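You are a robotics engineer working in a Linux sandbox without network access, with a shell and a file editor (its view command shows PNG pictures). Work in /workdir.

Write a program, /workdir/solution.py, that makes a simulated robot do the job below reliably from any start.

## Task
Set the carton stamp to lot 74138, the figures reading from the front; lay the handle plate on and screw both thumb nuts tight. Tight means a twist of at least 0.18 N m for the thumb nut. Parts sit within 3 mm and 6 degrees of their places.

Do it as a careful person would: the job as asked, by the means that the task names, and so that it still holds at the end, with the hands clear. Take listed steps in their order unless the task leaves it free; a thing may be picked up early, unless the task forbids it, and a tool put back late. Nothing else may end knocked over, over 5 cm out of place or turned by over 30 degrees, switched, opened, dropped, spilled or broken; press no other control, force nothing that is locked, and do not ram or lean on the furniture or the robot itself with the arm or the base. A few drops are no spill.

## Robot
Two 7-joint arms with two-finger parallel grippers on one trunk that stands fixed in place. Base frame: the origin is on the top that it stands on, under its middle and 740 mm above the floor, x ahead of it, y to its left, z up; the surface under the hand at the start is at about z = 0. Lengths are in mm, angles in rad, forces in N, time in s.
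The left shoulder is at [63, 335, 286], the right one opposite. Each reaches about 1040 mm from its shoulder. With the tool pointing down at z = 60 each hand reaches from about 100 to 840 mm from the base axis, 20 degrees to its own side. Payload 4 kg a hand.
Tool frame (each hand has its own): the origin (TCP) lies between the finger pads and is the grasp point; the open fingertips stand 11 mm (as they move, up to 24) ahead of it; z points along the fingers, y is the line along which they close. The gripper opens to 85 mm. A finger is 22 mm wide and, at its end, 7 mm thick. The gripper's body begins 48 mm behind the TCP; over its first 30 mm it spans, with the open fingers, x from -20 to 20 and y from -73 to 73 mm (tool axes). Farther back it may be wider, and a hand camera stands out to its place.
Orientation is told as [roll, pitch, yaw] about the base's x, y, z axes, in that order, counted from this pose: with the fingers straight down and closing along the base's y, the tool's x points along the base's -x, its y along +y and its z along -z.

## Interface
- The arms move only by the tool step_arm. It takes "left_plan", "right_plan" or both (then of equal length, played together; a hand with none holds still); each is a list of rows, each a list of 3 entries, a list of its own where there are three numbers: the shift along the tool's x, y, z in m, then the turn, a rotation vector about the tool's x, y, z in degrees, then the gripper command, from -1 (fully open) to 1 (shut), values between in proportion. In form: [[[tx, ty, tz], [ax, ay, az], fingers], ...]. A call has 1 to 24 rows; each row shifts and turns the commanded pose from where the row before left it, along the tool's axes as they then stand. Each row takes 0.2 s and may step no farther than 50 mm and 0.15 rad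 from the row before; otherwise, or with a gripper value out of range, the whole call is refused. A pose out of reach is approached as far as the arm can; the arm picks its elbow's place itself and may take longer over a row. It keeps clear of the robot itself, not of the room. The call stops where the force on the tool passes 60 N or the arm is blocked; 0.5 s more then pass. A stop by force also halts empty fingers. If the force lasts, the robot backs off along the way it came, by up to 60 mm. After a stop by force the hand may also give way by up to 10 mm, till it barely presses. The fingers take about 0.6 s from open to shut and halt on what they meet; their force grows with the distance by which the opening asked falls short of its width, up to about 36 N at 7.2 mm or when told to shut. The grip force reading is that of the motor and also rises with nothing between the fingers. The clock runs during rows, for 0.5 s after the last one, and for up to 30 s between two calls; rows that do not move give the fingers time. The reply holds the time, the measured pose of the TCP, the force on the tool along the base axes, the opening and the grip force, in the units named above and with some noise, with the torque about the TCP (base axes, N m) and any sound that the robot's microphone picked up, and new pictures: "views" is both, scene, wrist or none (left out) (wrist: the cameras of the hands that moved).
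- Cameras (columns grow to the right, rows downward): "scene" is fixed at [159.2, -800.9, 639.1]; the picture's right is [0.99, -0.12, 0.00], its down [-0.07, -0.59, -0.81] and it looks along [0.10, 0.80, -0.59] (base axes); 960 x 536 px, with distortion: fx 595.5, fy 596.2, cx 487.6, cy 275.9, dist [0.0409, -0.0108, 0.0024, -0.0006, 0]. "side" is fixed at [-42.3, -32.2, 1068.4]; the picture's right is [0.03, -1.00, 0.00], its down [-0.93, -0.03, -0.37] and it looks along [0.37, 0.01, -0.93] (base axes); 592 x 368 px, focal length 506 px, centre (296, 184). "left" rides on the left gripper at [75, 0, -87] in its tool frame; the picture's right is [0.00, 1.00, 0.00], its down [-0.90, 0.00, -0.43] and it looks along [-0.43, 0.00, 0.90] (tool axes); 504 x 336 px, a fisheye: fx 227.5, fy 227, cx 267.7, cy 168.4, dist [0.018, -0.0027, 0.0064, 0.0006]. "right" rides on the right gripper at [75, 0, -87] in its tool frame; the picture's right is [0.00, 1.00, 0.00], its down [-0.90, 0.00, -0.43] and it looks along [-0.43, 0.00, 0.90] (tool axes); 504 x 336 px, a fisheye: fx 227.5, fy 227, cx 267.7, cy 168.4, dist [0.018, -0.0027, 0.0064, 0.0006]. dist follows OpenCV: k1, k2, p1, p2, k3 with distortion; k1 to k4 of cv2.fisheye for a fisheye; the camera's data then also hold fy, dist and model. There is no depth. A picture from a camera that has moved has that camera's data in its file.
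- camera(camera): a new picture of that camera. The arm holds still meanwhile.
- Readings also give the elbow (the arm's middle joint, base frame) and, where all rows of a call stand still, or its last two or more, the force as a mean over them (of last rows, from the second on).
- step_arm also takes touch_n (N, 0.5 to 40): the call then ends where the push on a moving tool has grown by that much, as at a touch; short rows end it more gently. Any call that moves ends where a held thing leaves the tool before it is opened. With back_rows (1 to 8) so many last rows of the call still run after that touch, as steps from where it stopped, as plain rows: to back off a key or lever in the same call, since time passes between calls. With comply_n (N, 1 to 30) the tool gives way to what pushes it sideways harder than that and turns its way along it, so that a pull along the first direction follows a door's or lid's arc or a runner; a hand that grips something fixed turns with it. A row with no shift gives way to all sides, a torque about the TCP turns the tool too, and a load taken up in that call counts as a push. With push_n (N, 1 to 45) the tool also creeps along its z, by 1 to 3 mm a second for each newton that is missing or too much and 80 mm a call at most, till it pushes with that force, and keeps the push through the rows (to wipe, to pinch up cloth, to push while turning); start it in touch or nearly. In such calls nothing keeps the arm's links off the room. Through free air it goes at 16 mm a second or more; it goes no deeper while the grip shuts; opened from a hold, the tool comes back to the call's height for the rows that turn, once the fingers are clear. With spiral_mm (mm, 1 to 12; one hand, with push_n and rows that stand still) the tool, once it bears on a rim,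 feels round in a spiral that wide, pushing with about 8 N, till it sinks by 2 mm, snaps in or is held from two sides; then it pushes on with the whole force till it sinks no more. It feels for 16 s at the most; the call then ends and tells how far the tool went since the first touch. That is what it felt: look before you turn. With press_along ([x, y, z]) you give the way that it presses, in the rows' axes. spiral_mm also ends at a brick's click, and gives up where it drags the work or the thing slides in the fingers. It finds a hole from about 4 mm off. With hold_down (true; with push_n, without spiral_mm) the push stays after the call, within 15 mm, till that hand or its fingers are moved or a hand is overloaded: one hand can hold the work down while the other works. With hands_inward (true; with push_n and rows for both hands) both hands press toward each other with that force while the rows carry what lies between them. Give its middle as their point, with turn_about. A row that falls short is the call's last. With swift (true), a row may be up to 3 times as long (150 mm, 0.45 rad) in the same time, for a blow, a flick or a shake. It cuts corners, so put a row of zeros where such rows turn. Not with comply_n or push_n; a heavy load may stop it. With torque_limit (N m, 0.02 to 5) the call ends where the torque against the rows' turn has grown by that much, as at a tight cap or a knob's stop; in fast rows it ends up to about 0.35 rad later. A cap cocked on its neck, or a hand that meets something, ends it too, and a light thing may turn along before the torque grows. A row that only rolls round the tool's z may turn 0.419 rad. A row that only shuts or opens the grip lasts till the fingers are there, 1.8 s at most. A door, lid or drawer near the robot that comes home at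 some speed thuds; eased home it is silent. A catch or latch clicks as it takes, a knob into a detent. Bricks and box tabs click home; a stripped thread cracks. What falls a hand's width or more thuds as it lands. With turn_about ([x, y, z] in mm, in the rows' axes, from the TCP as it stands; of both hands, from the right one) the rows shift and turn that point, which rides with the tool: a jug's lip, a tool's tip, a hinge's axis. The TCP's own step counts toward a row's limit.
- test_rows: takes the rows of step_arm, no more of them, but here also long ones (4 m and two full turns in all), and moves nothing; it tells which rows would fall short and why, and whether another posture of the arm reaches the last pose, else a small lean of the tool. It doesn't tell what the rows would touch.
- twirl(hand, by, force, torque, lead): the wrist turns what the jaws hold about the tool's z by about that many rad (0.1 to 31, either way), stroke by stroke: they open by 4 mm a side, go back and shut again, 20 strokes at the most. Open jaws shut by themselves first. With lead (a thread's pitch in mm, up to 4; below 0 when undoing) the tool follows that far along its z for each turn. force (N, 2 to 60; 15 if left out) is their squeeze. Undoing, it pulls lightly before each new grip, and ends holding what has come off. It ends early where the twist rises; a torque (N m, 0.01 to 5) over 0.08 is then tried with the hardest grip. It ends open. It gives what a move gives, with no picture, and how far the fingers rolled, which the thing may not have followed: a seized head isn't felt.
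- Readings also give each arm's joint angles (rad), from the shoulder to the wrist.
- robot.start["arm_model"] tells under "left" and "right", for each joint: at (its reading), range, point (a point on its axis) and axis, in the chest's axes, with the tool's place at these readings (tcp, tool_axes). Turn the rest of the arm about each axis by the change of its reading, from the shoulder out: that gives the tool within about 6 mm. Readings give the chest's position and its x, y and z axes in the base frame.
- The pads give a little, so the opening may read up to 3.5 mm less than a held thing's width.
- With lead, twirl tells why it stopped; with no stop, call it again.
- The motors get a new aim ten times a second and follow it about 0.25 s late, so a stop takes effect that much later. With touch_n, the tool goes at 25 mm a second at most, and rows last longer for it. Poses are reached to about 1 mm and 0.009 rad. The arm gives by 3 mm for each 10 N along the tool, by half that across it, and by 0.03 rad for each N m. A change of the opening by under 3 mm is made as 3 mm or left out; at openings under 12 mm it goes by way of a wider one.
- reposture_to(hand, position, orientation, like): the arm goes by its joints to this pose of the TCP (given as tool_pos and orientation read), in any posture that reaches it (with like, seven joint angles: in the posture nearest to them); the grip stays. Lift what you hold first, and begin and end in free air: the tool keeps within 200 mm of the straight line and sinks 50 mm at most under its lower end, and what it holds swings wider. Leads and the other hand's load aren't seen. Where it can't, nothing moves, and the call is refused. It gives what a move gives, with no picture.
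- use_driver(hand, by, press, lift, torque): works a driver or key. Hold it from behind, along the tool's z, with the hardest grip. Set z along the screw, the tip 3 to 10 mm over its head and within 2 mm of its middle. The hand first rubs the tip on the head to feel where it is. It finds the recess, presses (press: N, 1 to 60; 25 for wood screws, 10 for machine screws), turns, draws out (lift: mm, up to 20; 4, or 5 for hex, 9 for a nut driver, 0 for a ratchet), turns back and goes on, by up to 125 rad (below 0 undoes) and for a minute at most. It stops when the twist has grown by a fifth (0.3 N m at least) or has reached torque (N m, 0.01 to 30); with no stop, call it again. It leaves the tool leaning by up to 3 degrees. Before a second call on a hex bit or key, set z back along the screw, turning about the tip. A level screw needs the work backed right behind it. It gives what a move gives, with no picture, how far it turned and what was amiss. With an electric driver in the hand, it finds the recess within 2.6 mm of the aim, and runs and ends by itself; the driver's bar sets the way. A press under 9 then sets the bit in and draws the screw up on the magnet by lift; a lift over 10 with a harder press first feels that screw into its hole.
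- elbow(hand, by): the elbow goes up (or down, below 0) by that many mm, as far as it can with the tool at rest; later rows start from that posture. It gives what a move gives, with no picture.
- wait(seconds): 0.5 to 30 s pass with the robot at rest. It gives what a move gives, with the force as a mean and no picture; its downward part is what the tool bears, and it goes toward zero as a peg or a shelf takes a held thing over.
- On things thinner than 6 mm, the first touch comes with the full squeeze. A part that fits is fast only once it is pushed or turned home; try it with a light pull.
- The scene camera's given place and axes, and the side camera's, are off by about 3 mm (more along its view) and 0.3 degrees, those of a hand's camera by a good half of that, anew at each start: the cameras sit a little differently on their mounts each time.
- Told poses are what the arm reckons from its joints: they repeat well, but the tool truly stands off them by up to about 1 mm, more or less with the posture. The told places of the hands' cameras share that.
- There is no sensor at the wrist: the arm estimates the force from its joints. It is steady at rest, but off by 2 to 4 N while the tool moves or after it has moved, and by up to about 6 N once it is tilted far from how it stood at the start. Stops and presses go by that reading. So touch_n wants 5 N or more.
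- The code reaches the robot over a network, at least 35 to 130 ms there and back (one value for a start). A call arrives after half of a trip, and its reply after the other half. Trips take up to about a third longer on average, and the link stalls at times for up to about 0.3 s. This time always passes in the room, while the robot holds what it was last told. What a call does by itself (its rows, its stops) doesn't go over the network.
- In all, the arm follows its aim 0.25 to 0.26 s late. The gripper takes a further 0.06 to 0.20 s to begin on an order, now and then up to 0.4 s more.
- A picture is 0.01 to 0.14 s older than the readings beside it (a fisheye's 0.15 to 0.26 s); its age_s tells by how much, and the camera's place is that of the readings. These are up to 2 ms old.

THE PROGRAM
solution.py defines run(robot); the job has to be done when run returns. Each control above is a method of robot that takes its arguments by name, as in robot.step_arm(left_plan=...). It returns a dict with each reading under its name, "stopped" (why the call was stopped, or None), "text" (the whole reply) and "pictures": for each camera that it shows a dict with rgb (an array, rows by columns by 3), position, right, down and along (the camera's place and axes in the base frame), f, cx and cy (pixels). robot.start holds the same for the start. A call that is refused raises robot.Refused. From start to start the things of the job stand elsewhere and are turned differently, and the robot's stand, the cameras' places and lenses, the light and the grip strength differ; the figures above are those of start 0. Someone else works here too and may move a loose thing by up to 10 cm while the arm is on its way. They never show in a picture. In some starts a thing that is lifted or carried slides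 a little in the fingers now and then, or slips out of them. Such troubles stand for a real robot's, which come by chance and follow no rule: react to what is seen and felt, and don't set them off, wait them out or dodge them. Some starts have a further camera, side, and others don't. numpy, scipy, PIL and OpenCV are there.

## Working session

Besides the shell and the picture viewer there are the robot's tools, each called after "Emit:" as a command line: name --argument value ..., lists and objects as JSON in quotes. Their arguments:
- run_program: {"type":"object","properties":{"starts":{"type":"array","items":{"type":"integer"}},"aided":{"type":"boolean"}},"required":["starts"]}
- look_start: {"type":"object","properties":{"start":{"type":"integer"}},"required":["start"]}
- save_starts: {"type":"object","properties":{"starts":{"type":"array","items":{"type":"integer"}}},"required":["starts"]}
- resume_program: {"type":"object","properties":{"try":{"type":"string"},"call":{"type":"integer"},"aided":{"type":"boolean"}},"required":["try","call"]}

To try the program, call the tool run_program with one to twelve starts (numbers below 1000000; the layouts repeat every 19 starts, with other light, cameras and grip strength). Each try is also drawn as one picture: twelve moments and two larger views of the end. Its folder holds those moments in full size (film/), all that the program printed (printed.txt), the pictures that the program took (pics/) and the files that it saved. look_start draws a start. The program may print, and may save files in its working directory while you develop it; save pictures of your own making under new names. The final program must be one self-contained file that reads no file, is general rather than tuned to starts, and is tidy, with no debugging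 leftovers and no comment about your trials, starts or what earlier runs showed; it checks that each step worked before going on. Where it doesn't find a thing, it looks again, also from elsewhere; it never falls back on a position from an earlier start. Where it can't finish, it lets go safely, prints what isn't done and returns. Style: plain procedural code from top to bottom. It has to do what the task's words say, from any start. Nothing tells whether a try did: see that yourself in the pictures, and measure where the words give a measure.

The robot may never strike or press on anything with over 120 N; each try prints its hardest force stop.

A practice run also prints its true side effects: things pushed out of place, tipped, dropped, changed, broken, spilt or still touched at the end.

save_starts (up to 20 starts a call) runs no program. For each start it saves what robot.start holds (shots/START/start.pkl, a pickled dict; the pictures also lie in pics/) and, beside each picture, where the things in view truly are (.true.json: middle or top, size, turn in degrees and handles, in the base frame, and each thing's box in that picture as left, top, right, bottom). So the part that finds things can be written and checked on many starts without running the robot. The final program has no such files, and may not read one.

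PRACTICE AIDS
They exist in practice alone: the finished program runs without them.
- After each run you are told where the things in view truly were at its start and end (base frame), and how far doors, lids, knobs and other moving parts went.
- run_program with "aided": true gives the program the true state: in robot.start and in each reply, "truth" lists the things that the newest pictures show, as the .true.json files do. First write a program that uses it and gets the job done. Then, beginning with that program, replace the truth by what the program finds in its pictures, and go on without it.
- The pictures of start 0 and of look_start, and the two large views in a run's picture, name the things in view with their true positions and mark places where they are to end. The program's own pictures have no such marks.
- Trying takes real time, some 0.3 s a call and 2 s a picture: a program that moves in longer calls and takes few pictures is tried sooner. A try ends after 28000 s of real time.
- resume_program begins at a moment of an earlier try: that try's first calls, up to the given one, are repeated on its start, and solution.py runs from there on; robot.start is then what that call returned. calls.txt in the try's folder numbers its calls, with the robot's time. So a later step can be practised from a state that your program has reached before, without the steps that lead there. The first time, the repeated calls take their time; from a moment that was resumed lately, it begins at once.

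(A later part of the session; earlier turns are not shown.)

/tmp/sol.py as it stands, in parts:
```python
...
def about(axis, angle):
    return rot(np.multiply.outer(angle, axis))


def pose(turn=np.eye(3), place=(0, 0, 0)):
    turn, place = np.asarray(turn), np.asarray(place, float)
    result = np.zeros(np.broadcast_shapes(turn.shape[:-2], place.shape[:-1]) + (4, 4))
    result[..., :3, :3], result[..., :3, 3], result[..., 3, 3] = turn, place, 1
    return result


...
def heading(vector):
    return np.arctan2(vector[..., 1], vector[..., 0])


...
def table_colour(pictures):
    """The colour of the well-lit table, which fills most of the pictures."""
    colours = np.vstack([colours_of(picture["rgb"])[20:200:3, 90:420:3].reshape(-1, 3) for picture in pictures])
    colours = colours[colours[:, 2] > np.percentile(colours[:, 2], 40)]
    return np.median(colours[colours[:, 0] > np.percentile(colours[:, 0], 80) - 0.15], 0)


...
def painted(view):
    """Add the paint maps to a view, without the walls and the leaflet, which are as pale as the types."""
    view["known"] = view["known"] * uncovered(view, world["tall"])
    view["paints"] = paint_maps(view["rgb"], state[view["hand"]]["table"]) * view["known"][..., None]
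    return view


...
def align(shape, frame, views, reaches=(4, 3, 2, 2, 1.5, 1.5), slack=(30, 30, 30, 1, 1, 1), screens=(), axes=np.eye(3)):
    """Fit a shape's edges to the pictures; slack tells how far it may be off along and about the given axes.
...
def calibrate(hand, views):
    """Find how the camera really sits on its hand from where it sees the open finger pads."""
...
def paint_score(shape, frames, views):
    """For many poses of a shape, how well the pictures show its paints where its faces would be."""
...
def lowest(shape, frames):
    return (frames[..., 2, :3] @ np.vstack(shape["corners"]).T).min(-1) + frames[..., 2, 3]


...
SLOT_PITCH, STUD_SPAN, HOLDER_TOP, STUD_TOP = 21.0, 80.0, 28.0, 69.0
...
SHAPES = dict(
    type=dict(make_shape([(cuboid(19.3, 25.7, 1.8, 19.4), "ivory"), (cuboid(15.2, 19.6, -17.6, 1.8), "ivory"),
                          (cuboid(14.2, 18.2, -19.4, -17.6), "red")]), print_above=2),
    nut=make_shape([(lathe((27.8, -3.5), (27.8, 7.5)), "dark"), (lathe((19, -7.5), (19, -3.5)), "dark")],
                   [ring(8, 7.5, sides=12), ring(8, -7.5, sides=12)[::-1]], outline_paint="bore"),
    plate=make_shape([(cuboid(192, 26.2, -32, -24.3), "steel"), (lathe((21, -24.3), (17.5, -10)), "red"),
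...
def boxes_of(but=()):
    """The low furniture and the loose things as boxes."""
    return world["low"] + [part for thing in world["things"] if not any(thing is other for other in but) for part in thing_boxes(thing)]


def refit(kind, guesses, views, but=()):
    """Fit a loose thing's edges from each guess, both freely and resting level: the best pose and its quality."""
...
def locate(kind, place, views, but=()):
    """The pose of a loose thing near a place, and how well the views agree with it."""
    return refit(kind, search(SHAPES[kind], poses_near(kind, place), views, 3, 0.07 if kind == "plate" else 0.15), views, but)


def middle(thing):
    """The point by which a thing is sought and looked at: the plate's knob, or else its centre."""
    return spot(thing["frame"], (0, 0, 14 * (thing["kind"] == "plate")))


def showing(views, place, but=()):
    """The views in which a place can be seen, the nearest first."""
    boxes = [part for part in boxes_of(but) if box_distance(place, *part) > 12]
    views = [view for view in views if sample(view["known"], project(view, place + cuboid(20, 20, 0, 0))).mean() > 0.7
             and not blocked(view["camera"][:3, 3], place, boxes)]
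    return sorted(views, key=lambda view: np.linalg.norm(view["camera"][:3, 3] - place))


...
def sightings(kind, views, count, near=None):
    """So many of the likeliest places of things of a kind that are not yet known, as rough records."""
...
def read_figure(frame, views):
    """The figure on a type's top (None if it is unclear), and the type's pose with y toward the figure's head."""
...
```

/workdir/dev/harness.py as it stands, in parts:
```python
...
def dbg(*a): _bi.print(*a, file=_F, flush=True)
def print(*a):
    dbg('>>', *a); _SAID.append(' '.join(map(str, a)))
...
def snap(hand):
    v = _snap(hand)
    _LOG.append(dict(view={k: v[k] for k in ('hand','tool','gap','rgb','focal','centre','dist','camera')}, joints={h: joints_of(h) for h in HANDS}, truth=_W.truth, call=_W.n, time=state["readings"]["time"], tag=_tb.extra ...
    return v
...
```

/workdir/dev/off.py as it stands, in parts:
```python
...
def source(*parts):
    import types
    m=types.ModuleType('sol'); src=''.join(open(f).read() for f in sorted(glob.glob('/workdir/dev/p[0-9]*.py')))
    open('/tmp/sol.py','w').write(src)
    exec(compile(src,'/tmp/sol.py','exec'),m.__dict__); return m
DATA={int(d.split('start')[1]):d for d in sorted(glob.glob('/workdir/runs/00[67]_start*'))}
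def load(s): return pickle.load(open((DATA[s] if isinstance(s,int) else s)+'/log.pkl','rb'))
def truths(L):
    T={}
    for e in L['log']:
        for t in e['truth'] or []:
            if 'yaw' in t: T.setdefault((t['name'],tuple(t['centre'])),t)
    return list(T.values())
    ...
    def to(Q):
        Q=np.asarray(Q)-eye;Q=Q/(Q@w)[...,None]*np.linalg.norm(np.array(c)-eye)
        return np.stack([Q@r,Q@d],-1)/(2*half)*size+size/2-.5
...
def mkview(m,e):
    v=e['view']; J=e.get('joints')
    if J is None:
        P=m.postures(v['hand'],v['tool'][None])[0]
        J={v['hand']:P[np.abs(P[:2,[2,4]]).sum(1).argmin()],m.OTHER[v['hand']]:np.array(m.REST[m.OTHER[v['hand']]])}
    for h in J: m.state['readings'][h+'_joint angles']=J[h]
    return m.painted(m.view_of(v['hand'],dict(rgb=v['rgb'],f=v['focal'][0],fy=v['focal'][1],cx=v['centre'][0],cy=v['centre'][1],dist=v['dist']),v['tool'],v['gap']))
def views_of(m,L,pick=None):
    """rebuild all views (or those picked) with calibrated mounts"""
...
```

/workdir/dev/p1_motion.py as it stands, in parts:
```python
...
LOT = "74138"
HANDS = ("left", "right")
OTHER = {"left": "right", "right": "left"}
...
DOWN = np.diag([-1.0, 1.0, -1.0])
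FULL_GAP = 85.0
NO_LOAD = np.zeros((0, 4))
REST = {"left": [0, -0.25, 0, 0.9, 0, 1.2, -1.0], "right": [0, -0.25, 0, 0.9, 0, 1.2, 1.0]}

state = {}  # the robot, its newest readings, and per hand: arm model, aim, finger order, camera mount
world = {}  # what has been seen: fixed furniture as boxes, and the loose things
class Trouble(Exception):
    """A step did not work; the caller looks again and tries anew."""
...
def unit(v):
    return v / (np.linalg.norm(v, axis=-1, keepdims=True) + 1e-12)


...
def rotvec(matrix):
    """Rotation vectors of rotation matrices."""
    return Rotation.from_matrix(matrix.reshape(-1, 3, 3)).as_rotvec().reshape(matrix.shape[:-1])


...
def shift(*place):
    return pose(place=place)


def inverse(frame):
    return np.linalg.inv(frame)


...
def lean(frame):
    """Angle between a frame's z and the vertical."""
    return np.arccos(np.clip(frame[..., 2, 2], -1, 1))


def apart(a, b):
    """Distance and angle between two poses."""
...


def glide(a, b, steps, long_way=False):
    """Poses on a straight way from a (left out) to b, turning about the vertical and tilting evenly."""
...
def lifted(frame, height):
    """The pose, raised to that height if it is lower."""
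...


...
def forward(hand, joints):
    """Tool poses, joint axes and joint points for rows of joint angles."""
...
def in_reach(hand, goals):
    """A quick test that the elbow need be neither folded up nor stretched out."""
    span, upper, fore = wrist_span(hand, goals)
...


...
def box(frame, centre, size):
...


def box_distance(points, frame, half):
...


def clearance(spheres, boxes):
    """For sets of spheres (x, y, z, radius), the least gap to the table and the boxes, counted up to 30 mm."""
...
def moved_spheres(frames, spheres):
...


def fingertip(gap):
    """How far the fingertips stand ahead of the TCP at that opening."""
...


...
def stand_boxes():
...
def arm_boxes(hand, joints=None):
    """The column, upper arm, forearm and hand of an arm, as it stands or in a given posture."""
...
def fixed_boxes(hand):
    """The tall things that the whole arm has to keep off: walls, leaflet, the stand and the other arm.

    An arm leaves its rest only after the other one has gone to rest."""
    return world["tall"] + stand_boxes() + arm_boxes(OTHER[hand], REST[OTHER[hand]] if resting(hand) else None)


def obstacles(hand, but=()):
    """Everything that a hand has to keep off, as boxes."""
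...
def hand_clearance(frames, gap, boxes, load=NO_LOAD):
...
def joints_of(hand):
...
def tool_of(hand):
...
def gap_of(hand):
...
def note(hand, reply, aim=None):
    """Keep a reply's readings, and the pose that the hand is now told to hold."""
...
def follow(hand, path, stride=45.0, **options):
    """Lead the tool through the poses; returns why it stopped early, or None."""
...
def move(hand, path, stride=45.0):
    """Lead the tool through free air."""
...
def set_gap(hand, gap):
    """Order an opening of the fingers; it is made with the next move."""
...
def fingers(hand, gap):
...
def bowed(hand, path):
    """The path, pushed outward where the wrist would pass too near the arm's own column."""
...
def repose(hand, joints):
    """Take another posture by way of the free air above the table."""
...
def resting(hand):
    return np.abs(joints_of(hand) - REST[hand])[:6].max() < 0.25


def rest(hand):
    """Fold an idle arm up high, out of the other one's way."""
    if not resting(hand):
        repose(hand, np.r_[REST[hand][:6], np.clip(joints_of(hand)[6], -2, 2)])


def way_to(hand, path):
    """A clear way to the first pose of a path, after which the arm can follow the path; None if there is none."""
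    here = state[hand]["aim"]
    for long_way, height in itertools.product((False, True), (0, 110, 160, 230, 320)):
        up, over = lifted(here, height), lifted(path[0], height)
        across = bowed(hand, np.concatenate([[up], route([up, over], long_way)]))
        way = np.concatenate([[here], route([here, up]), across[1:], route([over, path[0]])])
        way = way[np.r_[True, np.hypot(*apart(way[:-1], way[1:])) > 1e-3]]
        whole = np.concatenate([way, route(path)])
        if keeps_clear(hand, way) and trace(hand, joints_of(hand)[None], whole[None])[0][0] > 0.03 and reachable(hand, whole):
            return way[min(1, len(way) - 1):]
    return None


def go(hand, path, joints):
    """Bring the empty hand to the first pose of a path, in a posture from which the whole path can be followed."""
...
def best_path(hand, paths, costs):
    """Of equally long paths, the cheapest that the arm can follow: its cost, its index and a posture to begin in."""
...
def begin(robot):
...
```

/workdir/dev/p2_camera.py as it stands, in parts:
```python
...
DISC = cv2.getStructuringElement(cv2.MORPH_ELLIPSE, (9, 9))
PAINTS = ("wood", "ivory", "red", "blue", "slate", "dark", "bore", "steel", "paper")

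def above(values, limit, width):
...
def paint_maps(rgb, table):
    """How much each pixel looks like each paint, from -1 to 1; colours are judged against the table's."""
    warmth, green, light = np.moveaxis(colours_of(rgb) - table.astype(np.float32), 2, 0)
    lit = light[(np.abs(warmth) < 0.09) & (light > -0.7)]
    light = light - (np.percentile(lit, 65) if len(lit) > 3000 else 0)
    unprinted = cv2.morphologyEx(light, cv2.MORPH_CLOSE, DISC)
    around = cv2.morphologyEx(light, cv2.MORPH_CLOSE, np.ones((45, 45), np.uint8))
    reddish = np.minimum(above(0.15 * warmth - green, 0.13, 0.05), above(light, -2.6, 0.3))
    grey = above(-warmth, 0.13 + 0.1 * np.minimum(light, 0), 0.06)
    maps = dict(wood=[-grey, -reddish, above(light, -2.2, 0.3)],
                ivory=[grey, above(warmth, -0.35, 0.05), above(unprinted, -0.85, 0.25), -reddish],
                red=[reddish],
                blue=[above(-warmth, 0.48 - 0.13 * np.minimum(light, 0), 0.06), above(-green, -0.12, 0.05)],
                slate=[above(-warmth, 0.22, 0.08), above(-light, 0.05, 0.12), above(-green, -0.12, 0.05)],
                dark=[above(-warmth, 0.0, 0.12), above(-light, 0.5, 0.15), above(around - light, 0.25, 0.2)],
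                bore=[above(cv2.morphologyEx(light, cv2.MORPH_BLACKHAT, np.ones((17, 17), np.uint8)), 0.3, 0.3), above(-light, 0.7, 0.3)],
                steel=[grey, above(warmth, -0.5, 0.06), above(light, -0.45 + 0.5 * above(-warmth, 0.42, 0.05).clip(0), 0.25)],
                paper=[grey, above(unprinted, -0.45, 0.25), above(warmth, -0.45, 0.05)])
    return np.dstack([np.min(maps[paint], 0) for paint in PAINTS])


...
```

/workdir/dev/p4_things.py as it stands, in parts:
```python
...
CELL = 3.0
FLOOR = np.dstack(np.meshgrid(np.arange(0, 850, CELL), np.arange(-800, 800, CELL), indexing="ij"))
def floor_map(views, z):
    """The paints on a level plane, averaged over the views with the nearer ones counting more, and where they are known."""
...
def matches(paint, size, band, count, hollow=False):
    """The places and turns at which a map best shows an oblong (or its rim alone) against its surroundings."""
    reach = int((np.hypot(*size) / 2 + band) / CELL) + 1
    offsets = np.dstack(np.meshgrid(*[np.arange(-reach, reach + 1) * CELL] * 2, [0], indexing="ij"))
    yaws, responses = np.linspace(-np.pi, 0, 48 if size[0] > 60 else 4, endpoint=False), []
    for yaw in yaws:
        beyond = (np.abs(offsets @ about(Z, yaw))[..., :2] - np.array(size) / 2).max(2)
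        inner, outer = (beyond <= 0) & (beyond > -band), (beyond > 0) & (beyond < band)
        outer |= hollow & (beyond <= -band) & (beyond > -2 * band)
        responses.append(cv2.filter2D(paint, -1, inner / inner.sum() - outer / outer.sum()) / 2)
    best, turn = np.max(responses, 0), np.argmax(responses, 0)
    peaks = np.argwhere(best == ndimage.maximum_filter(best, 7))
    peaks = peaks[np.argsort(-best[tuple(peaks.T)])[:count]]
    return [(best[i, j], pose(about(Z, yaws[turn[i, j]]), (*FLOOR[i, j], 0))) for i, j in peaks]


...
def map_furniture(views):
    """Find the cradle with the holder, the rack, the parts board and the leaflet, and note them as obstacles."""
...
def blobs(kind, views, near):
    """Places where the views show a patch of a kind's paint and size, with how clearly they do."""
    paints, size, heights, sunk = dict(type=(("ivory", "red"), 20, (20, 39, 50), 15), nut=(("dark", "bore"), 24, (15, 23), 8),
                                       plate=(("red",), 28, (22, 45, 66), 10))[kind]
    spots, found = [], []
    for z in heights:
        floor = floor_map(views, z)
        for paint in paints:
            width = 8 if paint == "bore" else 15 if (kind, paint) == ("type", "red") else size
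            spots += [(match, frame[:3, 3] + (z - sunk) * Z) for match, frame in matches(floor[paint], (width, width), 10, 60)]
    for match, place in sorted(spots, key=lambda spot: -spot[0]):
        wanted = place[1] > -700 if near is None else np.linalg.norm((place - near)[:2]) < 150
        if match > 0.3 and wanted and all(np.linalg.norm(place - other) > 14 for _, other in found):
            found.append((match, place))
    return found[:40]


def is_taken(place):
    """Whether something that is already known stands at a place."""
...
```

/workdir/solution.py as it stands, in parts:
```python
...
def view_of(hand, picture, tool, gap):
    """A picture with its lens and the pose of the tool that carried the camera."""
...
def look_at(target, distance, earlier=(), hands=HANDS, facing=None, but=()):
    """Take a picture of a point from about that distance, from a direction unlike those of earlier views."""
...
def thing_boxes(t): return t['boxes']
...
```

View /workdir/v1.png

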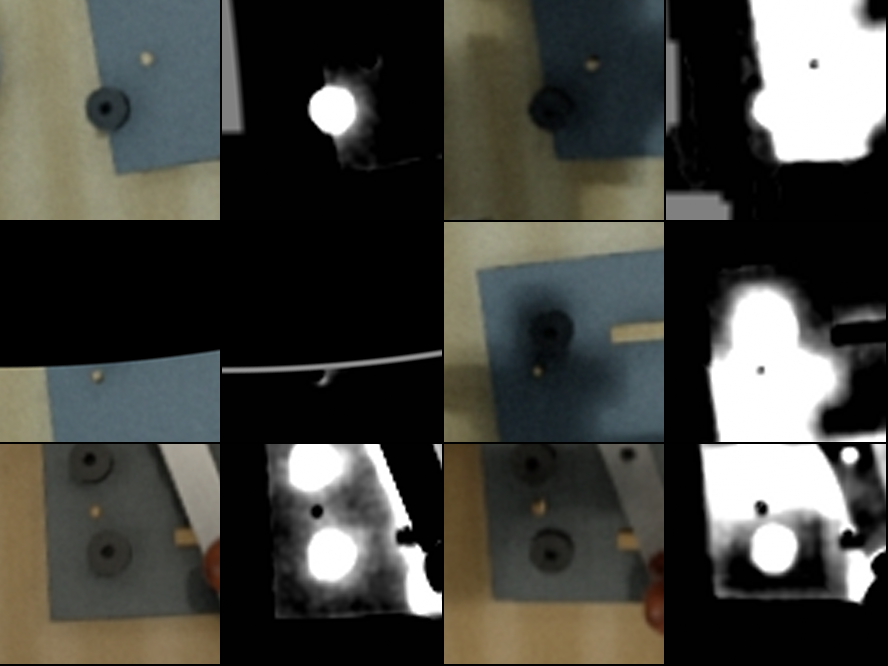

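```bash
cd /workdir && python3 - <<'E'
def rep(a,b):
    global s
    assert s.count(a)>=1,a
    s=s.replace(a,b)
s=open('dev/p2_camera.py').read()
rep('"steel", "paper")','"steel", "paper", "shade")')
rep('''above(warmth, -0.45, 0.05)])
''','''above(warmth, -0.45, 0.05)], shade=[-light])
''')
open('dev/p2_camera.py','w').write(s)
s=open('dev/p4_things.py').read()
rep('''    best, turn = np.max(responses, 0), np.argmax(responses, 0)
    peaks = np.argwhere(best == ndimage.maximum_filter(best, 7))
    peaks = peaks[np.argsort(-best[tuple(peaks.T)])[:count]]
    return [(best[i, j], pose(about(Z, yaws[turn[i, j]]), (*FLOOR[i, j], 0))) for i, j in peaks]
''','''    return peaks_of(np.max(responses, 0), yaws[np.argmax(responses, 0)], count)


def dark_discs(shade, count):
    """The places at which a map shows a disc of a nut's size that is darker than what lies on every side of it."""
    offsets = np.dstack(np.meshgrid(*[np.arange(-8, 9) * CELL] * 2))
    radius, steps = np.linalg.norm(offsets, axis=2), []
    for angle in np.arange(8) * np.pi / 4:
        sector = np.cos(heading(offsets) - angle) > 0.9
        inner, outer = sector & (np.abs(radius - 9) < 3.5), sector & (np.abs(radius - 20) < 3.5)
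        steps.append(cv2.filter2D(shade, -1, inner / inner.sum() - outer / outer.sum()))
    return peaks_of(np.tanh(4 * np.sort(steps, 0)[:4].mean(0)), np.zeros(shade.shape), count)


def peaks_of(match, yaw, count):
    peaks = np.argwhere(match == ndimage.maximum_filter(match, 7))
    peaks = peaks[np.argsort(-match[tuple(peaks.T)])[:count]]
    return [(match[i, j], pose(about(Z, yaw[i, j]), (*FLOOR[i, j], 0))) for i, j in peaks]
''')
a=s.index('    paints, size, heights, sunk ='); b=s.index('    for match, place in sorted(spots')
s=s[:a]+'''    heights, sunk = dict(type=((20, 39, 50), 15), nut=((13, 21), 5), plate=((22, 45, 66), 10))[kind]
    spots, found = [], []
    for z in heights:
        floor = floor_map(views, z)
        peaks = dark_discs(floor["shade"], 30) if kind == "nut" else matches(floor["red"], [15 if kind == "type" else 28] * 2, 10, 30)
        peaks += matches(floor["ivory"], (20, 20), 10, 30) if kind == "type" else []
        spots += [(match, frame[:3, 3] + (z - sunk) * Z) for match, frame in peaks]
'''+s[b:]
open('dev/p4_things.py','w').write(s)
E
cat > /tmp/t3.py <<'E'
import sys,time; sys.path.insert(0,'dev')
from off import *
m=source(); m.dbg=lambda *a:None
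for s in list(DATA)[int(sys.argv[1])::2]:
    L=load(s); es=views_of(m,L,lambda i,e:i<5); vs=[e['v'] for e in es[:5]]
    m.map_furniture(vs); T=truths(dict(log=L['log'][:5])); P=np.array([t['centre'] for t in T if 'nut' in t['name']])
    B=m.blobs('nut',vs,None)
    print(s,len(B),*[f"{'OK' if np.linalg.norm(P-b,axis=1).min()<14 else b[:2].round()}{a:.2f}{'T'*int(m.is_taken(b))}" for a,b in B[:7]])
E
export OMP_NUM_THREADS=1; python3 /tmp/t3.py 0 > /tmp/o0 2>&1 & python3 /tmp/t3.py 1 > /tmp/o1 2>&1; wait; cat /tmp/o0 /tmp/o1 | tr -s ' ' | cut -c1-230
```

```text
0 31 OK1.00 OK1.00 [ 273. -593.]0.94T [495. 175.]0.79 [ 270. -635.]0.77T [282. 301.]0.76 [351. -56.]0.75T
1 30 OK0.99 [ 219. -635.]0.94T [297. -62.]0.94T OK0.93 [ 246. -410.]0.93 [300. -41.]0.86T [297. -77.]0.83T
11 27 [ 216. -626.]0.99T OK0.99 [ 513. -101.]0.95 OK0.92 [ 576. -110.]0.87 [ 345. -224.]0.85 [ 48. -389.]0.83
14 28 OK1.00 OK0.98 [ 300. -338.]0.87 [300. 211.]0.77 [270. 466.]0.76 [492. 202.]0.75 [273. 112.]0.73
3 29 OK1.00 OK0.98 [ 321. -356.]0.86 [ 222. -632.]0.85T [297. -62.]0.83T [297. -41.]0.76T [ 351. -428.]0.72
5 29 OK0.93 OK0.93 [ 321. -392.]0.91 [297. -62.]0.85T [348. 124.]0.84 [297. -41.]0.84T [ 222. -635.]0.81T
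7 33 [ 276. -623.]1.00T OK0.98 OK0.95 [ 396. -263.]0.84 [300. 211.]0.75 [300. 259.]0.74 [510. 244.]0.69
2 30 OK1.00 [ 156. -692.]0.98T [195. 157.]0.96 [195. 310.]0.93 [246. -65.]0.92T [246. 10.]0.92T [246. -53.]0.88T
10 28 OK1.00 OK0.98 [195. 160.]0.91 [ 246. -203.]0.90T [ 297. -500.]0.89 [243. 187.]0.83 [ 246. -140.]0.80T
12 30 OK0.99 [195. 208.]0.97 [ 153. -683.]0.97T OK0.96 [297. 172.]0.93 [195. 310.]0.93 [246. 13.]0.91T
15 29 OK1.00 [192. 193.]0.95 [ 312. -566.]0.94 [ 306. -548.]0.90 [216. -71.]0.89 [195. 160.]0.87 OK0.84
4 34 OK0.99 [ 159. -689.]0.98T OK0.98 [198. 160.]0.97 [198. 208.]0.96 [243. -65.]0.94T [201. 310.]0.93
6 27 OK0.91 OK0.83 [369. 160.]0.76 [273. 220.]0.75 [300. 160.]0.73 [369. 211.]0.73 [351. -41.]0.72T
9 33 [ 543. -320.]0.95 OK0.95 [ 213. -677.]0.94T [ 225. -608.]0.91T [ 42. -389.]0.91 OK0.91 [ 321. -359.]0.89
```

```bash
cd /workdir && cat > dev/p5_seek.py <<'E'
# ---------------------------------------------------------------- finding the things

COUNTS = dict(plate=1, nut=2, type=8)
LOOK_DISTANCE = dict(plate=230, nut=170, type=170)
SURVEY_HEIGHT = 330


def forget(thing):
    world["things"] = [other for other in world["things"] if other is not thing]


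def things_of(kind):
    return [thing for thing in world["things"] if thing["kind"] == kind]


def overview(hand, places, yaw):
    """Views from high above those of the places that the hand can get to."""
    views = []
    set_gap(hand, FULL_GAP)
    for x, y in places:
        tool = pose(about(Z, yaw) @ DOWN, (x, y, SURVEY_HEIGHT))
        cost, _, joints = best_path(hand, tool[None, None], [0])
        if np.isfinite(cost) and hand_clearance(tool[None], FULL_GAP, obstacles(hand))[0] > 15:
            try:
                go(hand, tool[None], joints)
                views.append(snap(hand))
            except Trouble as trouble:
                print(trouble)
    return views


def survey_anew(number):
    """Views of the whole table, from other places each time."""
    views, stagger = [], 45 * (number % 3)
    for hand in sorted(HANDS, key=resting):
        side = 1 if hand == "left" else -1
        rest(OTHER[hand])
        places = [(380 - 110 * ((i + number) % 2), side * (stagger + 130 * i - 40)) for i in range(5)]
        views += overview(hand, places, side * np.pi / 2 * (1 if number % 2 else -1))
    return [painted(view) for view in views]


def survey():
    """Look over the table with both hands, learn the cameras' colours and mounts, and map the furniture."""
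    start, views = state["robot"].start, []
    reach = max(tool_of("left")[1, 3], state["left"]["arm"]["points"][0, 1]) + 100
    world["tall"] = [box(np.eye(4), (0, reach + 50, 500), (3000, 100, 3000))]  # until the walls have been seen
    firsts = {hand: view_of(hand, start["pictures"][hand], tool_of(hand), gap_of(hand)) for hand in HANDS}
    for hand, places, yaw in (("right", [(330, -110), (250, -240), (380, -370), (300, -500)], np.pi / 2),
                              ("left", [(330, 300), (250, 170), (380, 40)], -np.pi / 2)):
        if tool_of(hand)[2, 3] < SURVEY_HEIGHT - 20:
            move(hand, [lifted(state[hand]["aim"], SURVEY_HEIGHT)])
        own = overview(hand, places, yaw) + [firsts[hand]]
        state[hand]["table"] = table_colour(own)
        calibrate(hand, own)
        views += own
    for number in range(1, 4):
        try:
            map_furniture([painted(view) for view in views])
            return views
        except Trouble as trouble:
            print(trouble)
            views += survey_anew(number)
    raise Trouble("the stamp's cradle, rack, board and leaflet are not all found")


def screens_round(thing):
    """The boxes that may hide a part of a thing."""
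    return [part for part in boxes_of([thing]) if box_distance(thing["frame"][:3, 3], *part) < 150]


def bears_out(view, thing):
    """Whether a view shows a thing's edges and paints where its record has them."""
    shape = SHAPES[thing["kind"]]
    quality = align(shape, thing["frame"], [view], (2, 1.5), (1, 1, 1, 0.02, 0.02, 0.02), screens_round(thing))[1]
    paint = paint_score(shape, thing["frame"][None], [view])[0]
    dbg("    agree", thing["kind"], thing["frame"][:3, 3], np.array([quality, paint]))
    return quality > 0.22 and paint > dict(type=-0.35, nut=0.2, plate=-0.2)[thing["kind"]]


def close_views(thing):
    """The newest few near views that show a thing, no two from the same direction."""
    place, chosen = middle(thing), []
    for view in reversed(world["views"]):
        sight = view["camera"][:3, 3] - place
        near = np.linalg.norm(sight) < LOOK_DISTANCE[thing["kind"]] + 65 and showing([view], place, [thing])
        if near and all(unit(sight) @ unit(other["camera"][:3, 3] - place) < 0.92 for other in chosen):
            chosen.append(view)
    return chosen[:3]


def is_upright(thing):
    return lean(thing["frame"]) < np.radians(50)


def pin_down(thing):
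    """Look at a thing from near by until the views agree on its pose; False if they do not."""
    kind, agreed = thing["kind"], False
    for looks in range(5):
        views = close_views(thing)
        for chosen in (views, views[:2])[:max(len(views) - 1, 0)]:
            trial = dict(thing, frame=locate(kind, middle(thing), chosen, [thing])[0])
            world["things"] = [trial if other is thing else other for other in world["things"]]
            agreed = all([bears_out(view, trial) for view in chosen])
            world["things"] = [thing if other is trial else other for other in world["things"]]
            if agreed:
                thing.update(frame=trial["frame"], views=chosen, figure=None)
                break
        if agreed and kind == "type":
            thing["figure"], thing["frame"] = read_figure(thing["frame"], thing["views"])
        if agreed and (kind != "type" or thing["figure"] or not is_upright(thing)) or looks == 4 or (not agreed and looks == 3):
            return agreed
        world["views"].append(look_at(middle(thing), LOOK_DISTANCE[kind], views, thing["frame"][:3, 2] if agreed else None, [thing]))
    return agreed


def examine(thing):
    """Pin a thing down where it was last seen, or else wherever it has got to near by; False if it is gone."""
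    if pin_down(thing):
        return True
    forget(thing)
    place, world["views"] = middle(thing) * [1, 1, 0], []
    for _ in range(2):
        world["views"].append(look_at(place, 340, world["views"]))
    for other in sightings(thing["kind"], world["views"], 2, place):
        thing["frame"] = other["frame"]
        world["things"].append(thing)
        if other["score"] > 0.6 and pin_down(thing):
            return True
        forget(thing)
    return False


def take_stock(views, counts):
    """Find so many more things of each kind in the views, and examine them."""
    candidates = {}
    for kind, count in counts.items():
        candidates[kind] = sightings(kind, views, count + 2)
        world["things"] += candidates[kind][:count]
    for kind, count in counts.items():
        for number, thing in enumerate(candidates[kind]):
            if number >= counts[kind]:
                if count == 0 or is_taken(middle(thing)):
                    continue
                world["things"].append(thing)
            count -= examine(thing)
            dbg("stock", kind, number, thing["frame"][:3, 3], round(np.degrees(lean(thing["frame"]))), thing.get("figure"), np.array(thing["dbg"]))


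E
cat > dev/p6_handle.py <<'E'
# ---------------------------------------------------------------- taking and putting down

HOVER = 50.0


def grasps_of(holds, pitches, offsets):
    """Tool poses in a thing's frame, with the width between the fingers, a cost, and whether the hold is straight from above.

    A hold is a turn of the closing line, its middle, its width and its cost; an offset tells how far the
    fingertips lie aside of and beyond that middle, and what that costs."""
    rows = [(pose(turn @ about(Y, np.radians(pitch)) @ DOWN, centre) @ shift(aside, 0, deep - fingertip(width)),
             width, cost + extra, pitch == 0 and cost == 0 and (aside, deep) == offsets[0][:2])
            for turn, centre, width, cost in holds for pitch in pitches for aside, deep, extra in offsets]
    return dict(zip(("frames", "widths", "costs", "straight"), map(np.array, zip(*rows))))


GRASPS = dict(
    type=grasps_of([(turn @ about(Z, half), *hold) for half in (0, np.pi) for turn, *hold in
                    ((np.eye(3), (0, 0, 10.6), 25.7, 0), (about(Z, np.pi / 2), (0, 0, 10.6), 19.3, 0.1),
                     (about(X, np.pi / 2), (0, 0, 0), 38.8, 1.5))], range(-180, 180, 15),
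                   [(0, 3, 0.2), (0, 8, 0), (4, 6, 0.3), (-4, 6, 0.3), (4, 1, 0.7), (-4, 1, 0.7), (0, -2, 1.0)]),
    nut=grasps_of([(about(Z, i * np.pi / 12), (0, 0, 2), 27.8, 0) for i in range(24)], range(-180, 180, 15),
                  [(0, 6, 0), (0, 3, 0.4), (0, 0, 1.2)]),
    plate=grasps_of([(about(Z, i * np.pi / 2), (0, 0, 17), 32.0, 0.1 * (i % 2 == 0)) for i in range(4)], range(-75, 76, 15),
                    [(0, 15, 0), (0, 9, 0.3), (5, 9, 0.6), (-5, 9, 0.6)]))
STANCES = dict(type=[(np.eye(3), 0)] + [(about(axis, np.pi / 2), 4) for axis in (X, Y, -X, -Y)],
               nut=[(np.eye(3), 0), (about(X, np.pi / 2), 6), (about(X, -np.pi / 2), 6)], plate=[(np.eye(3), 0)])


def outline_spheres(kind):
    """Points on a thing's edges, as spheres without size."""
    points = SHAPES[kind]["edges"][:, :3]
    return np.pad(points[::len(points) // 70 + 1], ((0, 0), (0, 1)))


def free_stands(thing):
    """Poses in which a thing can be stood on a free part of the table, and their costs."""
    kind, holder = thing["kind"], world["holder"][:3, 3]
    boxes = boxes_of([thing]) + world["tall"] + stand_boxes() + [arm_boxes(hand)[0] for hand in HANDS]
    spots = np.array(list(itertools.product(range(140, 540, 20), range(-480, 481, 20), [5.0])))
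    room = np.min([box_distance(spots, *part) for part in boxes], 0)
    costs = (np.linalg.norm(spots - thing["frame"][:3, 3], axis=1) + np.linalg.norm(spots - holder, axis=1)) / 500 - np.minimum(room, 80) / 60
    costs += 1.5 * sum(~in_reach(hand, pose(DOWN, spots + 35 * Z)) for hand in HANDS)
    chosen = []
    for i in np.argsort(costs):
        if room[i] > 42 and all(np.linalg.norm(spots[i] - spots[j]) > 55 for j in chosen):
            chosen.append(i)
    rows = [(pose(about(Z, yaw) @ turn, spots[i]), costs[i] + extra) for i in chosen[:16] for turn, extra in STANCES[kind]
            for yaw in np.arange(12) * np.pi / 6]
    frames, costs = map(np.array, zip(*rows))
    frames[:, 2, 3] -= lowest(SHAPES[kind], frames)
    clear = clearance(moved_spheres(shift(0, 0, 20) @ frames, outline_spheres(kind)), [(shift(0, 0, 20) @ frame, half) for frame, half in boxes]) > 12
    return frames[clear], costs[clear]


def closed_clearance(tools, widths, spare, boxes):
    """The hand's clearance at tool poses and on the way up from them, with the fingers so much wider than each width."""
    gaps = np.zeros(len(tools))
    for width in np.unique(widths):
        above = pose(place=np.outer((0, 12, 28, HOVER), Z))[:, None] @ tools[widths == width]
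        gaps[widths == width] = hand_clearance(above, width + spare, boxes).min(0)
    return gaps


def usable_grasps(hand, thing, straight):
    """The grasps by which a hand can take a thing where it is, with the opening for each."""
    grasps = GRASPS[thing["kind"]]
    tools = thing["frame"] @ grasps["frames"]
    keep = (tools[:, 2, 2] < -0.35) & in_reach(hand, tools) & (grasps["straight"] | (not straight))
    frames, widths, costs, tools = grasps["frames"][keep], grasps["widths"][keep], grasps["costs"][keep], tools[keep]
    boxes = obstacles(hand, [thing])
    spares = np.array([20, 14, 8])
    gaps = np.minimum([closed_clearance(tools, widths, spare, boxes + thing_boxes(thing)) for spare in spares],
                      closed_clearance(tools, widths, 0, boxes))
    risks = 0.25 * np.maximum(5 - gaps, 0) + 0.04 * (20 - spares[:, None]) + 100 * (gaps < 1)
    costs = costs + risks.min(0) + 0.5 * (np.pi - lean(tools))
    keep = costs < 50
    return frames[keep], widths[keep], (widths + spares[risks.argmin(0)])[keep], costs[keep]


def placing_costs(hand, thing, tools, widths):
    """What it costs to let a thing go at each tool pose; infinite where the hand cannot."""
    boxes = obstacles(hand, [thing])
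    gaps = np.minimum(closed_clearance(tools, widths, 0, boxes), closed_clearance(tools, widths, 14, boxes))
    return np.where(gaps > 1.5, 0.2 * np.maximum(8 - gaps, 0), np.inf)


def transfer_path(hand, pick, place, long_way):
    """The way that a hand would take with a thing, in a fixed number of poses."""
    corners = [shift(0, 0, HOVER) @ pick, pick, lifted(pick, 150), lifted(place, 150), shift(0, 0, -20) @ place]
    legs = [glide(a, b, steps, long_way and steps > 9) for a, b, steps in zip(corners, corners[1:], (1, 3, 22, 4))]
    return np.concatenate([corners[:1], legs[0], legs[1], bowed(hand, legs[2]), legs[3]])


def plan(thing, goals, goal_costs, straight):
    """The best way for one hand to take a thing to one of the goals: hand, grasp, opening, path and posture; or None."""
    options = []
    for hand in HANDS:
        frames, widths, openings, costs = usable_grasps(hand, thing, straight)
        picks, places = thing["frame"] @ frames, goals[:, None] @ frames
        costs = goal_costs[:, None] + costs + 0.5 * (np.pi - lean(places)) + 0.2 * apart(picks, places)[1]
        pairs = np.argwhere((places[..., 2, 2] < -0.35) & in_reach(hand, places))
        pairs = pairs[hand_clearance(places[tuple(pairs.T)], 30, []) > 0] if len(pairs) else pairs
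        pairs = pairs[np.argsort(costs[tuple(pairs.T)])][:4000]
        for first in range(0, len(pairs), 400):
            goal, grasp = pairs[first:first + 400].T
            total = costs[goal, grasp] + placing_costs(hand, thing, places[goal, grasp], widths[grasp])
            best = [(i, long_way) for i in np.argsort(total)[:20] if np.isfinite(total[i]) for long_way in (False, True)]
            if not best:
                continue
            paths = np.array([transfer_path(hand, picks[grasp[i]], places[goal[i], grasp[i]], long_way) for i, long_way in best])
            blocked_ways = hand_clearance(paths[:, 4:-4], 30, obstacles(hand)).min(1) < 8
            cost, index, joints = best_path(hand, paths, [total[i] + 0.5 * long_way + 2 * shut for (i, long_way), shut in zip(best, blocked_ways)])
            if np.isfinite(cost):
                i = best[index][0]
                options.append(dict(cost=cost, hand=hand, grasp=frames[grasp[i]], width=widths[grasp[i]], opening=openings[grasp[i]],
                                    goal=goals[goal[i]], path=paths[index], joints=joints))
                break
    return min(options, key=lambda option: option["cost"], default=None)


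def is_holding(hand, thing):
    return thing["width"] - 5 < gap_of(hand) < thing["width"] + 3


def look_in_hand(hand, thing):
    """See how a held thing sits between the fingers now; returns the view."""
    view, kind = painted(snap(hand)), thing["kind"]
    if not is_holding(hand, thing):
        raise Trouble(f"the {kind} has left the fingers")
    axes, before = view["tool"][:3, :3], view["tool"] @ thing["held"]
    slack = (4, 0.2, 4, 0.15, 0.3, 0.15) if kind == "plate" else (3, 0.2, 3, 0.1 if kind == "nut" else 0.004, 0.15, 0.004)
    pivot = view["tool"] @ shift(0, 0, 12)
    guesses = [pivot @ pose(about(Y, turn), (0, 0, slide)) @ inverse(pivot) @ before for turn in (0, -0.12, 0.12) for slide in (0, 3)]
    fits = [align(SHAPES[kind], guess, [view], (5, 4, 3, 2, 1.5, 1.5), slack, axes=axes) for guess in guesses]
    frame, quality = max(fits, key=lambda fit: fit[1] - 0.01 * apart(fit[0], before)[0] - 0.2 * apart(fit[0], before)[1])
    change = inverse(view["tool"]) @ frame @ inverse(thing["held"])
    dbg("  in hand", kind, (frame[:3, 3] - before[:3, 3]) @ axes, np.degrees(rotvec(change[:3, :3])), round(quality, 2))
    if quality > 0.2:
        thing["held"] = inverse(view["tool"]) @ frame
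    thing["frame"] = view["tool"] @ thing["held"]
    state[hand]["load"] = moved_spheres(thing["held"], outline_spheres(kind))
    return view


def take(thing, choice):
    """Take a thing up by a planned grasp, after seeing that it is still where it was."""
    hand, kind = choice["hand"], thing["kind"]
    rest(OTHER[hand])
    set_gap(hand, choice["opening"])
    go(hand, choice["path"][:2], choice["joints"], choice["path"])
    view = painted(snap(hand))
    world["views"] = [view]
    if not bears_out(view, thing):
        raise Trouble(f"the {kind} is no longer where it was")
    thing["frame"] = refit(kind, [thing["frame"]], [view, view] + thing["views"], [thing])[0]
    tool = thing["frame"] @ choice["grasp"]
    if kind == "nut":
        tool = pose(choice["path"][1][:3, :3], choice["path"][1][:3, 3] + thing["frame"][:3, 3] - (choice["path"][1] @ inverse(choice["grasp"]))[:3, 3])
    move(hand, [shift(0, 0, HOVER - 10) @ tool])
    world["views"] = []
    if follow(hand, [tool], 20, touch_n=10):
        raise Trouble(f"the fingers met something on their way down to the {kind}")
    thing.update(held=inverse(choice["grasp"]), width=choice["width"])
    state[hand]["thing"] = thing
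    fingers(hand, 0)
    if not is_holding(hand, thing):
        raise Trouble(f"the fingers did not close on the {kind}")
    forget(thing)
    move(hand, [shift(0, 0, 10) @ tool, shift(0, 0, HOVER) @ tool], 20)
    look_in_hand(hand, thing)


def carry_to(hand, thing, goals, costs):
    """Bring a held thing to a little above the cheapest goal that the arm can get it to; returns that goal."""
    tools = goals @ inverse(thing["held"])
    costs = costs + 0.5 * (np.pi - lean(tools)) + 0.2 * apart(tools, state[hand]["aim"])[1]
    order = [i for i in np.argsort(costs) if tools[i, 2, 2] < -0.3 and in_reach(hand, tools[i])]
    if order:
        costs[order] += placing_costs(hand, thing, tools[order], np.full(len(order), thing["width"]))
    for i in sorted(order, key=lambda i: costs[i])[:15]:
        way = way_to(hand, np.array([shift(0, 0, 30) @ tools[i], shift(0, 0, -20 * (goals[i, 2, 3] > 45)) @ tools[i]])) if np.isfinite(costs[i]) else None
        if way is not None:
            move(hand, way)
            return goals[i]
    raise Trouble(f"the {hand} hand cannot bring the {thing['kind']} where it is wanted")


def release(hand, rise=HOVER):
    """Open the fingers and draw the hand up."""
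    thing = state[hand].pop("thing", None)
    fingers(hand, thing["width"] + 14 if thing else max(gap_of(hand), 40))
    state[hand]["load"] = NO_LOAD
    if thing:
        thing["frame"] = state[hand]["aim"] @ thing["held"]
        forget(thing)
        world["things"].append(thing)
    world["views"] = []
    move(hand, [shift(0, 0, 8) @ state[hand]["aim"], shift(0, 0, rise) @ state[hand]["aim"]], 25)


def stand_down(hand, thing, planned=None):
    """Stand a held thing on a free part of the table and let it go."""
    goals, costs = free_stands(thing)
    if planned is not None:
        costs = costs - 1.0 * (np.hypot(*apart(goals, planned)) < 0.1)
    goal = carry_to(hand, thing, goals, costs)
    look_in_hand(hand, thing)
    tool = goal @ inverse(thing["held"])
    move(hand, [shift(0, 0, 6) @ tool])
    follow(hand, [shift(0, 0, 0.3) @ tool], 1.5, touch_n=6)
    release(hand)


E
python3 - <<'E'
def rep(a,b):
    global s
    assert s.count(a)>=1,a
    s=s.replace(a,b)
s=open('/workdir/dev/p1_motion.py').read()
rep('''    if not resting(hand):
        repose(hand, np.r_[REST[hand][:6], np.clip(joints_of(hand)[6], -2, 2)])
''','''    if not resting(hand):
        choices = np.array([REST + [roll] for roll in (np.clip(joints_of(hand)[6], -2, 2), 0, 1.5, -1.5)])
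        gaps = hand_clearance(forward(hand, choices)[0], FULL_GAP, obstacles(hand))
        repose(hand, choices[gaps.argmax()])
''')
rep('REST = {"left": [0, -0.25, 0, 0.9, 0, 1.2, -1.0], "right": [0, -0.25, 0, 0.9, 0, 1.2, 1.0]}','REST = [0, -0.25, 0, 0.9, 0, 1.2]  # the first six joints of an idle arm')
rep('np.abs(joints_of(hand) - REST[hand])[:6].max()','np.abs(joints_of(hand)[:6] - REST).max()')
rep('REST[OTHER[hand]] if','REST + [0] if')
rep('''def way_to(hand, path):''','''def way_to(hand, path):''')
open('/workdir/dev/p1_motion.py','w').write(s)
s=open('/workdir/dev/p6_handle.py').read()
rep('go(hand, choice["path"][:2], choice["joints"], choice["path"])','go(hand, choice["path"], choice["joints"])')
open('/workdir/dev/p6_handle.py','w').write(s)
s=open('/workdir/dev/off.py').read()
rep("np.array(m.REST[m.OTHER[v['hand']]])","np.array(m.REST+[0])")
open('/workdir/dev/off.py','w').write(s)
E
cat > dev/p7_job.py <<'E'
# ---------------------------------------------------------------- the steps of the job

def slot_pose(figure, rise):
    """The pose of a figure's type over its slot, its foot so far above the holder's top."""
    return world["holder"] @ shift(SLOT_PITCH * (LOT.index(figure) - 2), 0, 19.4 + rise)


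def refit_holder(views, held=None):
    screens = [part for thing in world["things"] + [held] * bool(held) for part in thing_boxes(thing)]
    frame, quality = align(SHAPES["holder"], world["holder"], views, (4, 3, 2, 1.5, 1.5), (3, 3, 0.7, 1e-3, 1e-3, 0.03), screens)
    dbg("  holder", frame[:3, 3], np.degrees(heading(frame[:3, 0])).round(2), round(quality, 2))
    frame[2, 3] = HOLDER_TOP
    if quality > 0.3:
        world["holder"] = frame
    return frame


def bring(thing, goals):
    """Get a thing into a hand, held straight from above, and over one of the goals; it is stood anew as often as that takes."""
    for _ in range(5):
        choice = plan(thing, goals(thing), np.zeros(len(goals(thing))), True) if len(goals(thing)) else None
        if choice:
            dbg("direct", choice["hand"], choice["cost"], choice["opening"])
            take(thing, choice)
            return choice["hand"], carry_to(choice["hand"], thing, goals(thing), np.zeros(len(goals(thing))))
        stand_anew(thing)
    raise Trouble("no")


def stand_anew(thing):
    choice = plan(thing, *free_stands(thing), False)
    if not choice:
        raise Trouble(f"no hand can take the {thing['kind']} where it lies")
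    dbg("staging", choice["hand"], choice["cost"], choice["opening"], choice["width"], choice["goal"][:3, 3], np.degrees(lean(choice["goal"])),
        np.degrees(np.pi - lean(choice["path"][[1, -1]])))
    take(thing, choice)
    stand_down(choice["hand"], thing, choice["goal"])
    if not examine(thing):
        raise Trouble("lost")


def set_type(thing):
    hand, _ = bring(thing, lambda thing: slot_pose(thing["figure"], 2)[None] if thing["figure"] else [])
    view = look_in_hand(hand, thing)
    refit_holder([view], thing)
    tool = slot_pose(thing["figure"], 0) @ inverse(thing["held"])
    move(hand, [shift(0, 0, 6) @ tool], 15)
    view = look_in_hand(hand, thing)
    refit_holder([view], thing)
    tool = slot_pose(thing["figure"], 0) @ inverse(thing["held"])
    dbg("  want", tool[:3, 3])
    stopped = follow(hand, [shift(0, 0, 3) @ tool, shift(0, 0, -9) @ tool], 2, touch_n=6)
    dbg("  DEPTH", stopped, tool_of(hand)[:3, 3] - tool[:3, 3])
    if stopped and tool_of(hand)[2, 3] > tool[2, 3] - 6:
        note(hand, state["robot"].step_arm(**{hand + "_plan": [[[0, 0, 0], [0, 0, 0], 1]] * 2}, push_n=8, spiral_mm=3))
        dbg("  DEPTH2", tool_of(hand)[:3, 3] - tool[:3, 3])
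    release(hand)
    thing["frame"] = slot_pose(thing["figure"], -21.3)
    view = painted(snap(hand))
    dbg("  seated", bears_out(view, thing), refit("type", [thing["frame"]], [view], [thing])[0][:3, 3] - thing["frame"][:3, 3])
    thing["done"] = True


def lay_plate(thing):
    hand, goal = bring(thing, lambda thing: world["holder"] @ pose(about(Z, np.array([0, np.pi])), (0, 0, STUD_TOP - HOLDER_TOP + 34)))
    for rise in (6, 2):
        view = look_in_hand(hand, thing)
        tool = goal @ inverse(thing["held"])
        move(hand, [shift(0, 0, rise) @ tool], 15)
    look_in_hand(hand, thing)
    stopped = follow(hand, [shift(0, 0, -27) @ tool], 2, touch_n=6)
    dbg("  DEPTH", stopped, tool_of(hand)[:3, 3] - tool[:3, 3])
    look_in_hand(hand, thing)
    release(hand)
    examine(thing)
    dbg("  plate", thing["frame"][:3, 3], np.degrees(lean(thing["frame"])))


def screw_nut(thing, side):
    hand, goal = bring(thing, lambda thing: world["holder"] @ pose(about(Z, np.arange(24) * np.pi / 12), (side * STUD_SPAN, 0, STUD_TOP - HOLDER_TOP + 9.5)))
    look_in_hand(hand, thing)
    tool = goal @ inverse(thing["held"])
    stopped = follow(hand, [shift(0, 0, 3) @ tool, shift(0, 0, -20) @ tool], 2, touch_n=6)
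    dbg("  DEPTH", stopped, tool_of(hand)[:3, 3] - tool[:3, 3])
    look_in_hand(hand, thing)
    for _ in range(3):
        reply = note(hand, state["robot"].twirl(hand=hand, by=12, torque=0.25, lead=1.0))
        dbg("TWIRL", reply["text"][-600:])
        snap(hand)
    release(hand)
    thing["done"] = True


def run(robot):
    begin(robot)
    take_stock(survey(), COUNTS)
    for _ in range(10):
        loose = [thing for thing in things_of("type") if not thing.get("done")]
        wanted = [thing for thing in loose if thing["figure"] and thing["figure"] in LOT]
        if wanted:
            set_type(wanted[0])
        elif len(loose) > 3:
            stand_anew([thing for thing in loose if not thing["figure"]][0])
    lay_plate(things_of("plate")[0])
    for thing, side in zip(things_of("nut"), (1, -1)):
        screw_nut(thing, side)
E
cat > build.sh <<'E'
#!/bin/sh
cd /workdir && cat dev/p[0-9]*.py dev/harness.py > solution.py && python3 -m pyflakes solution.py 2>/dev/null | head; python3 -c "import ast;ast.parse(open('/workdir/solution.py').read())"
E
chmod +x build.sh; ./build.sh; python3 -c "import pyflakes" ; wc -l solution.py
```

```text
1673 solution.pyTraceback (most recent call last):
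  File "<string>", line 1, in <module>
    import pyflakes
ModuleNotFoundError: No module named 'pyflakes'
```

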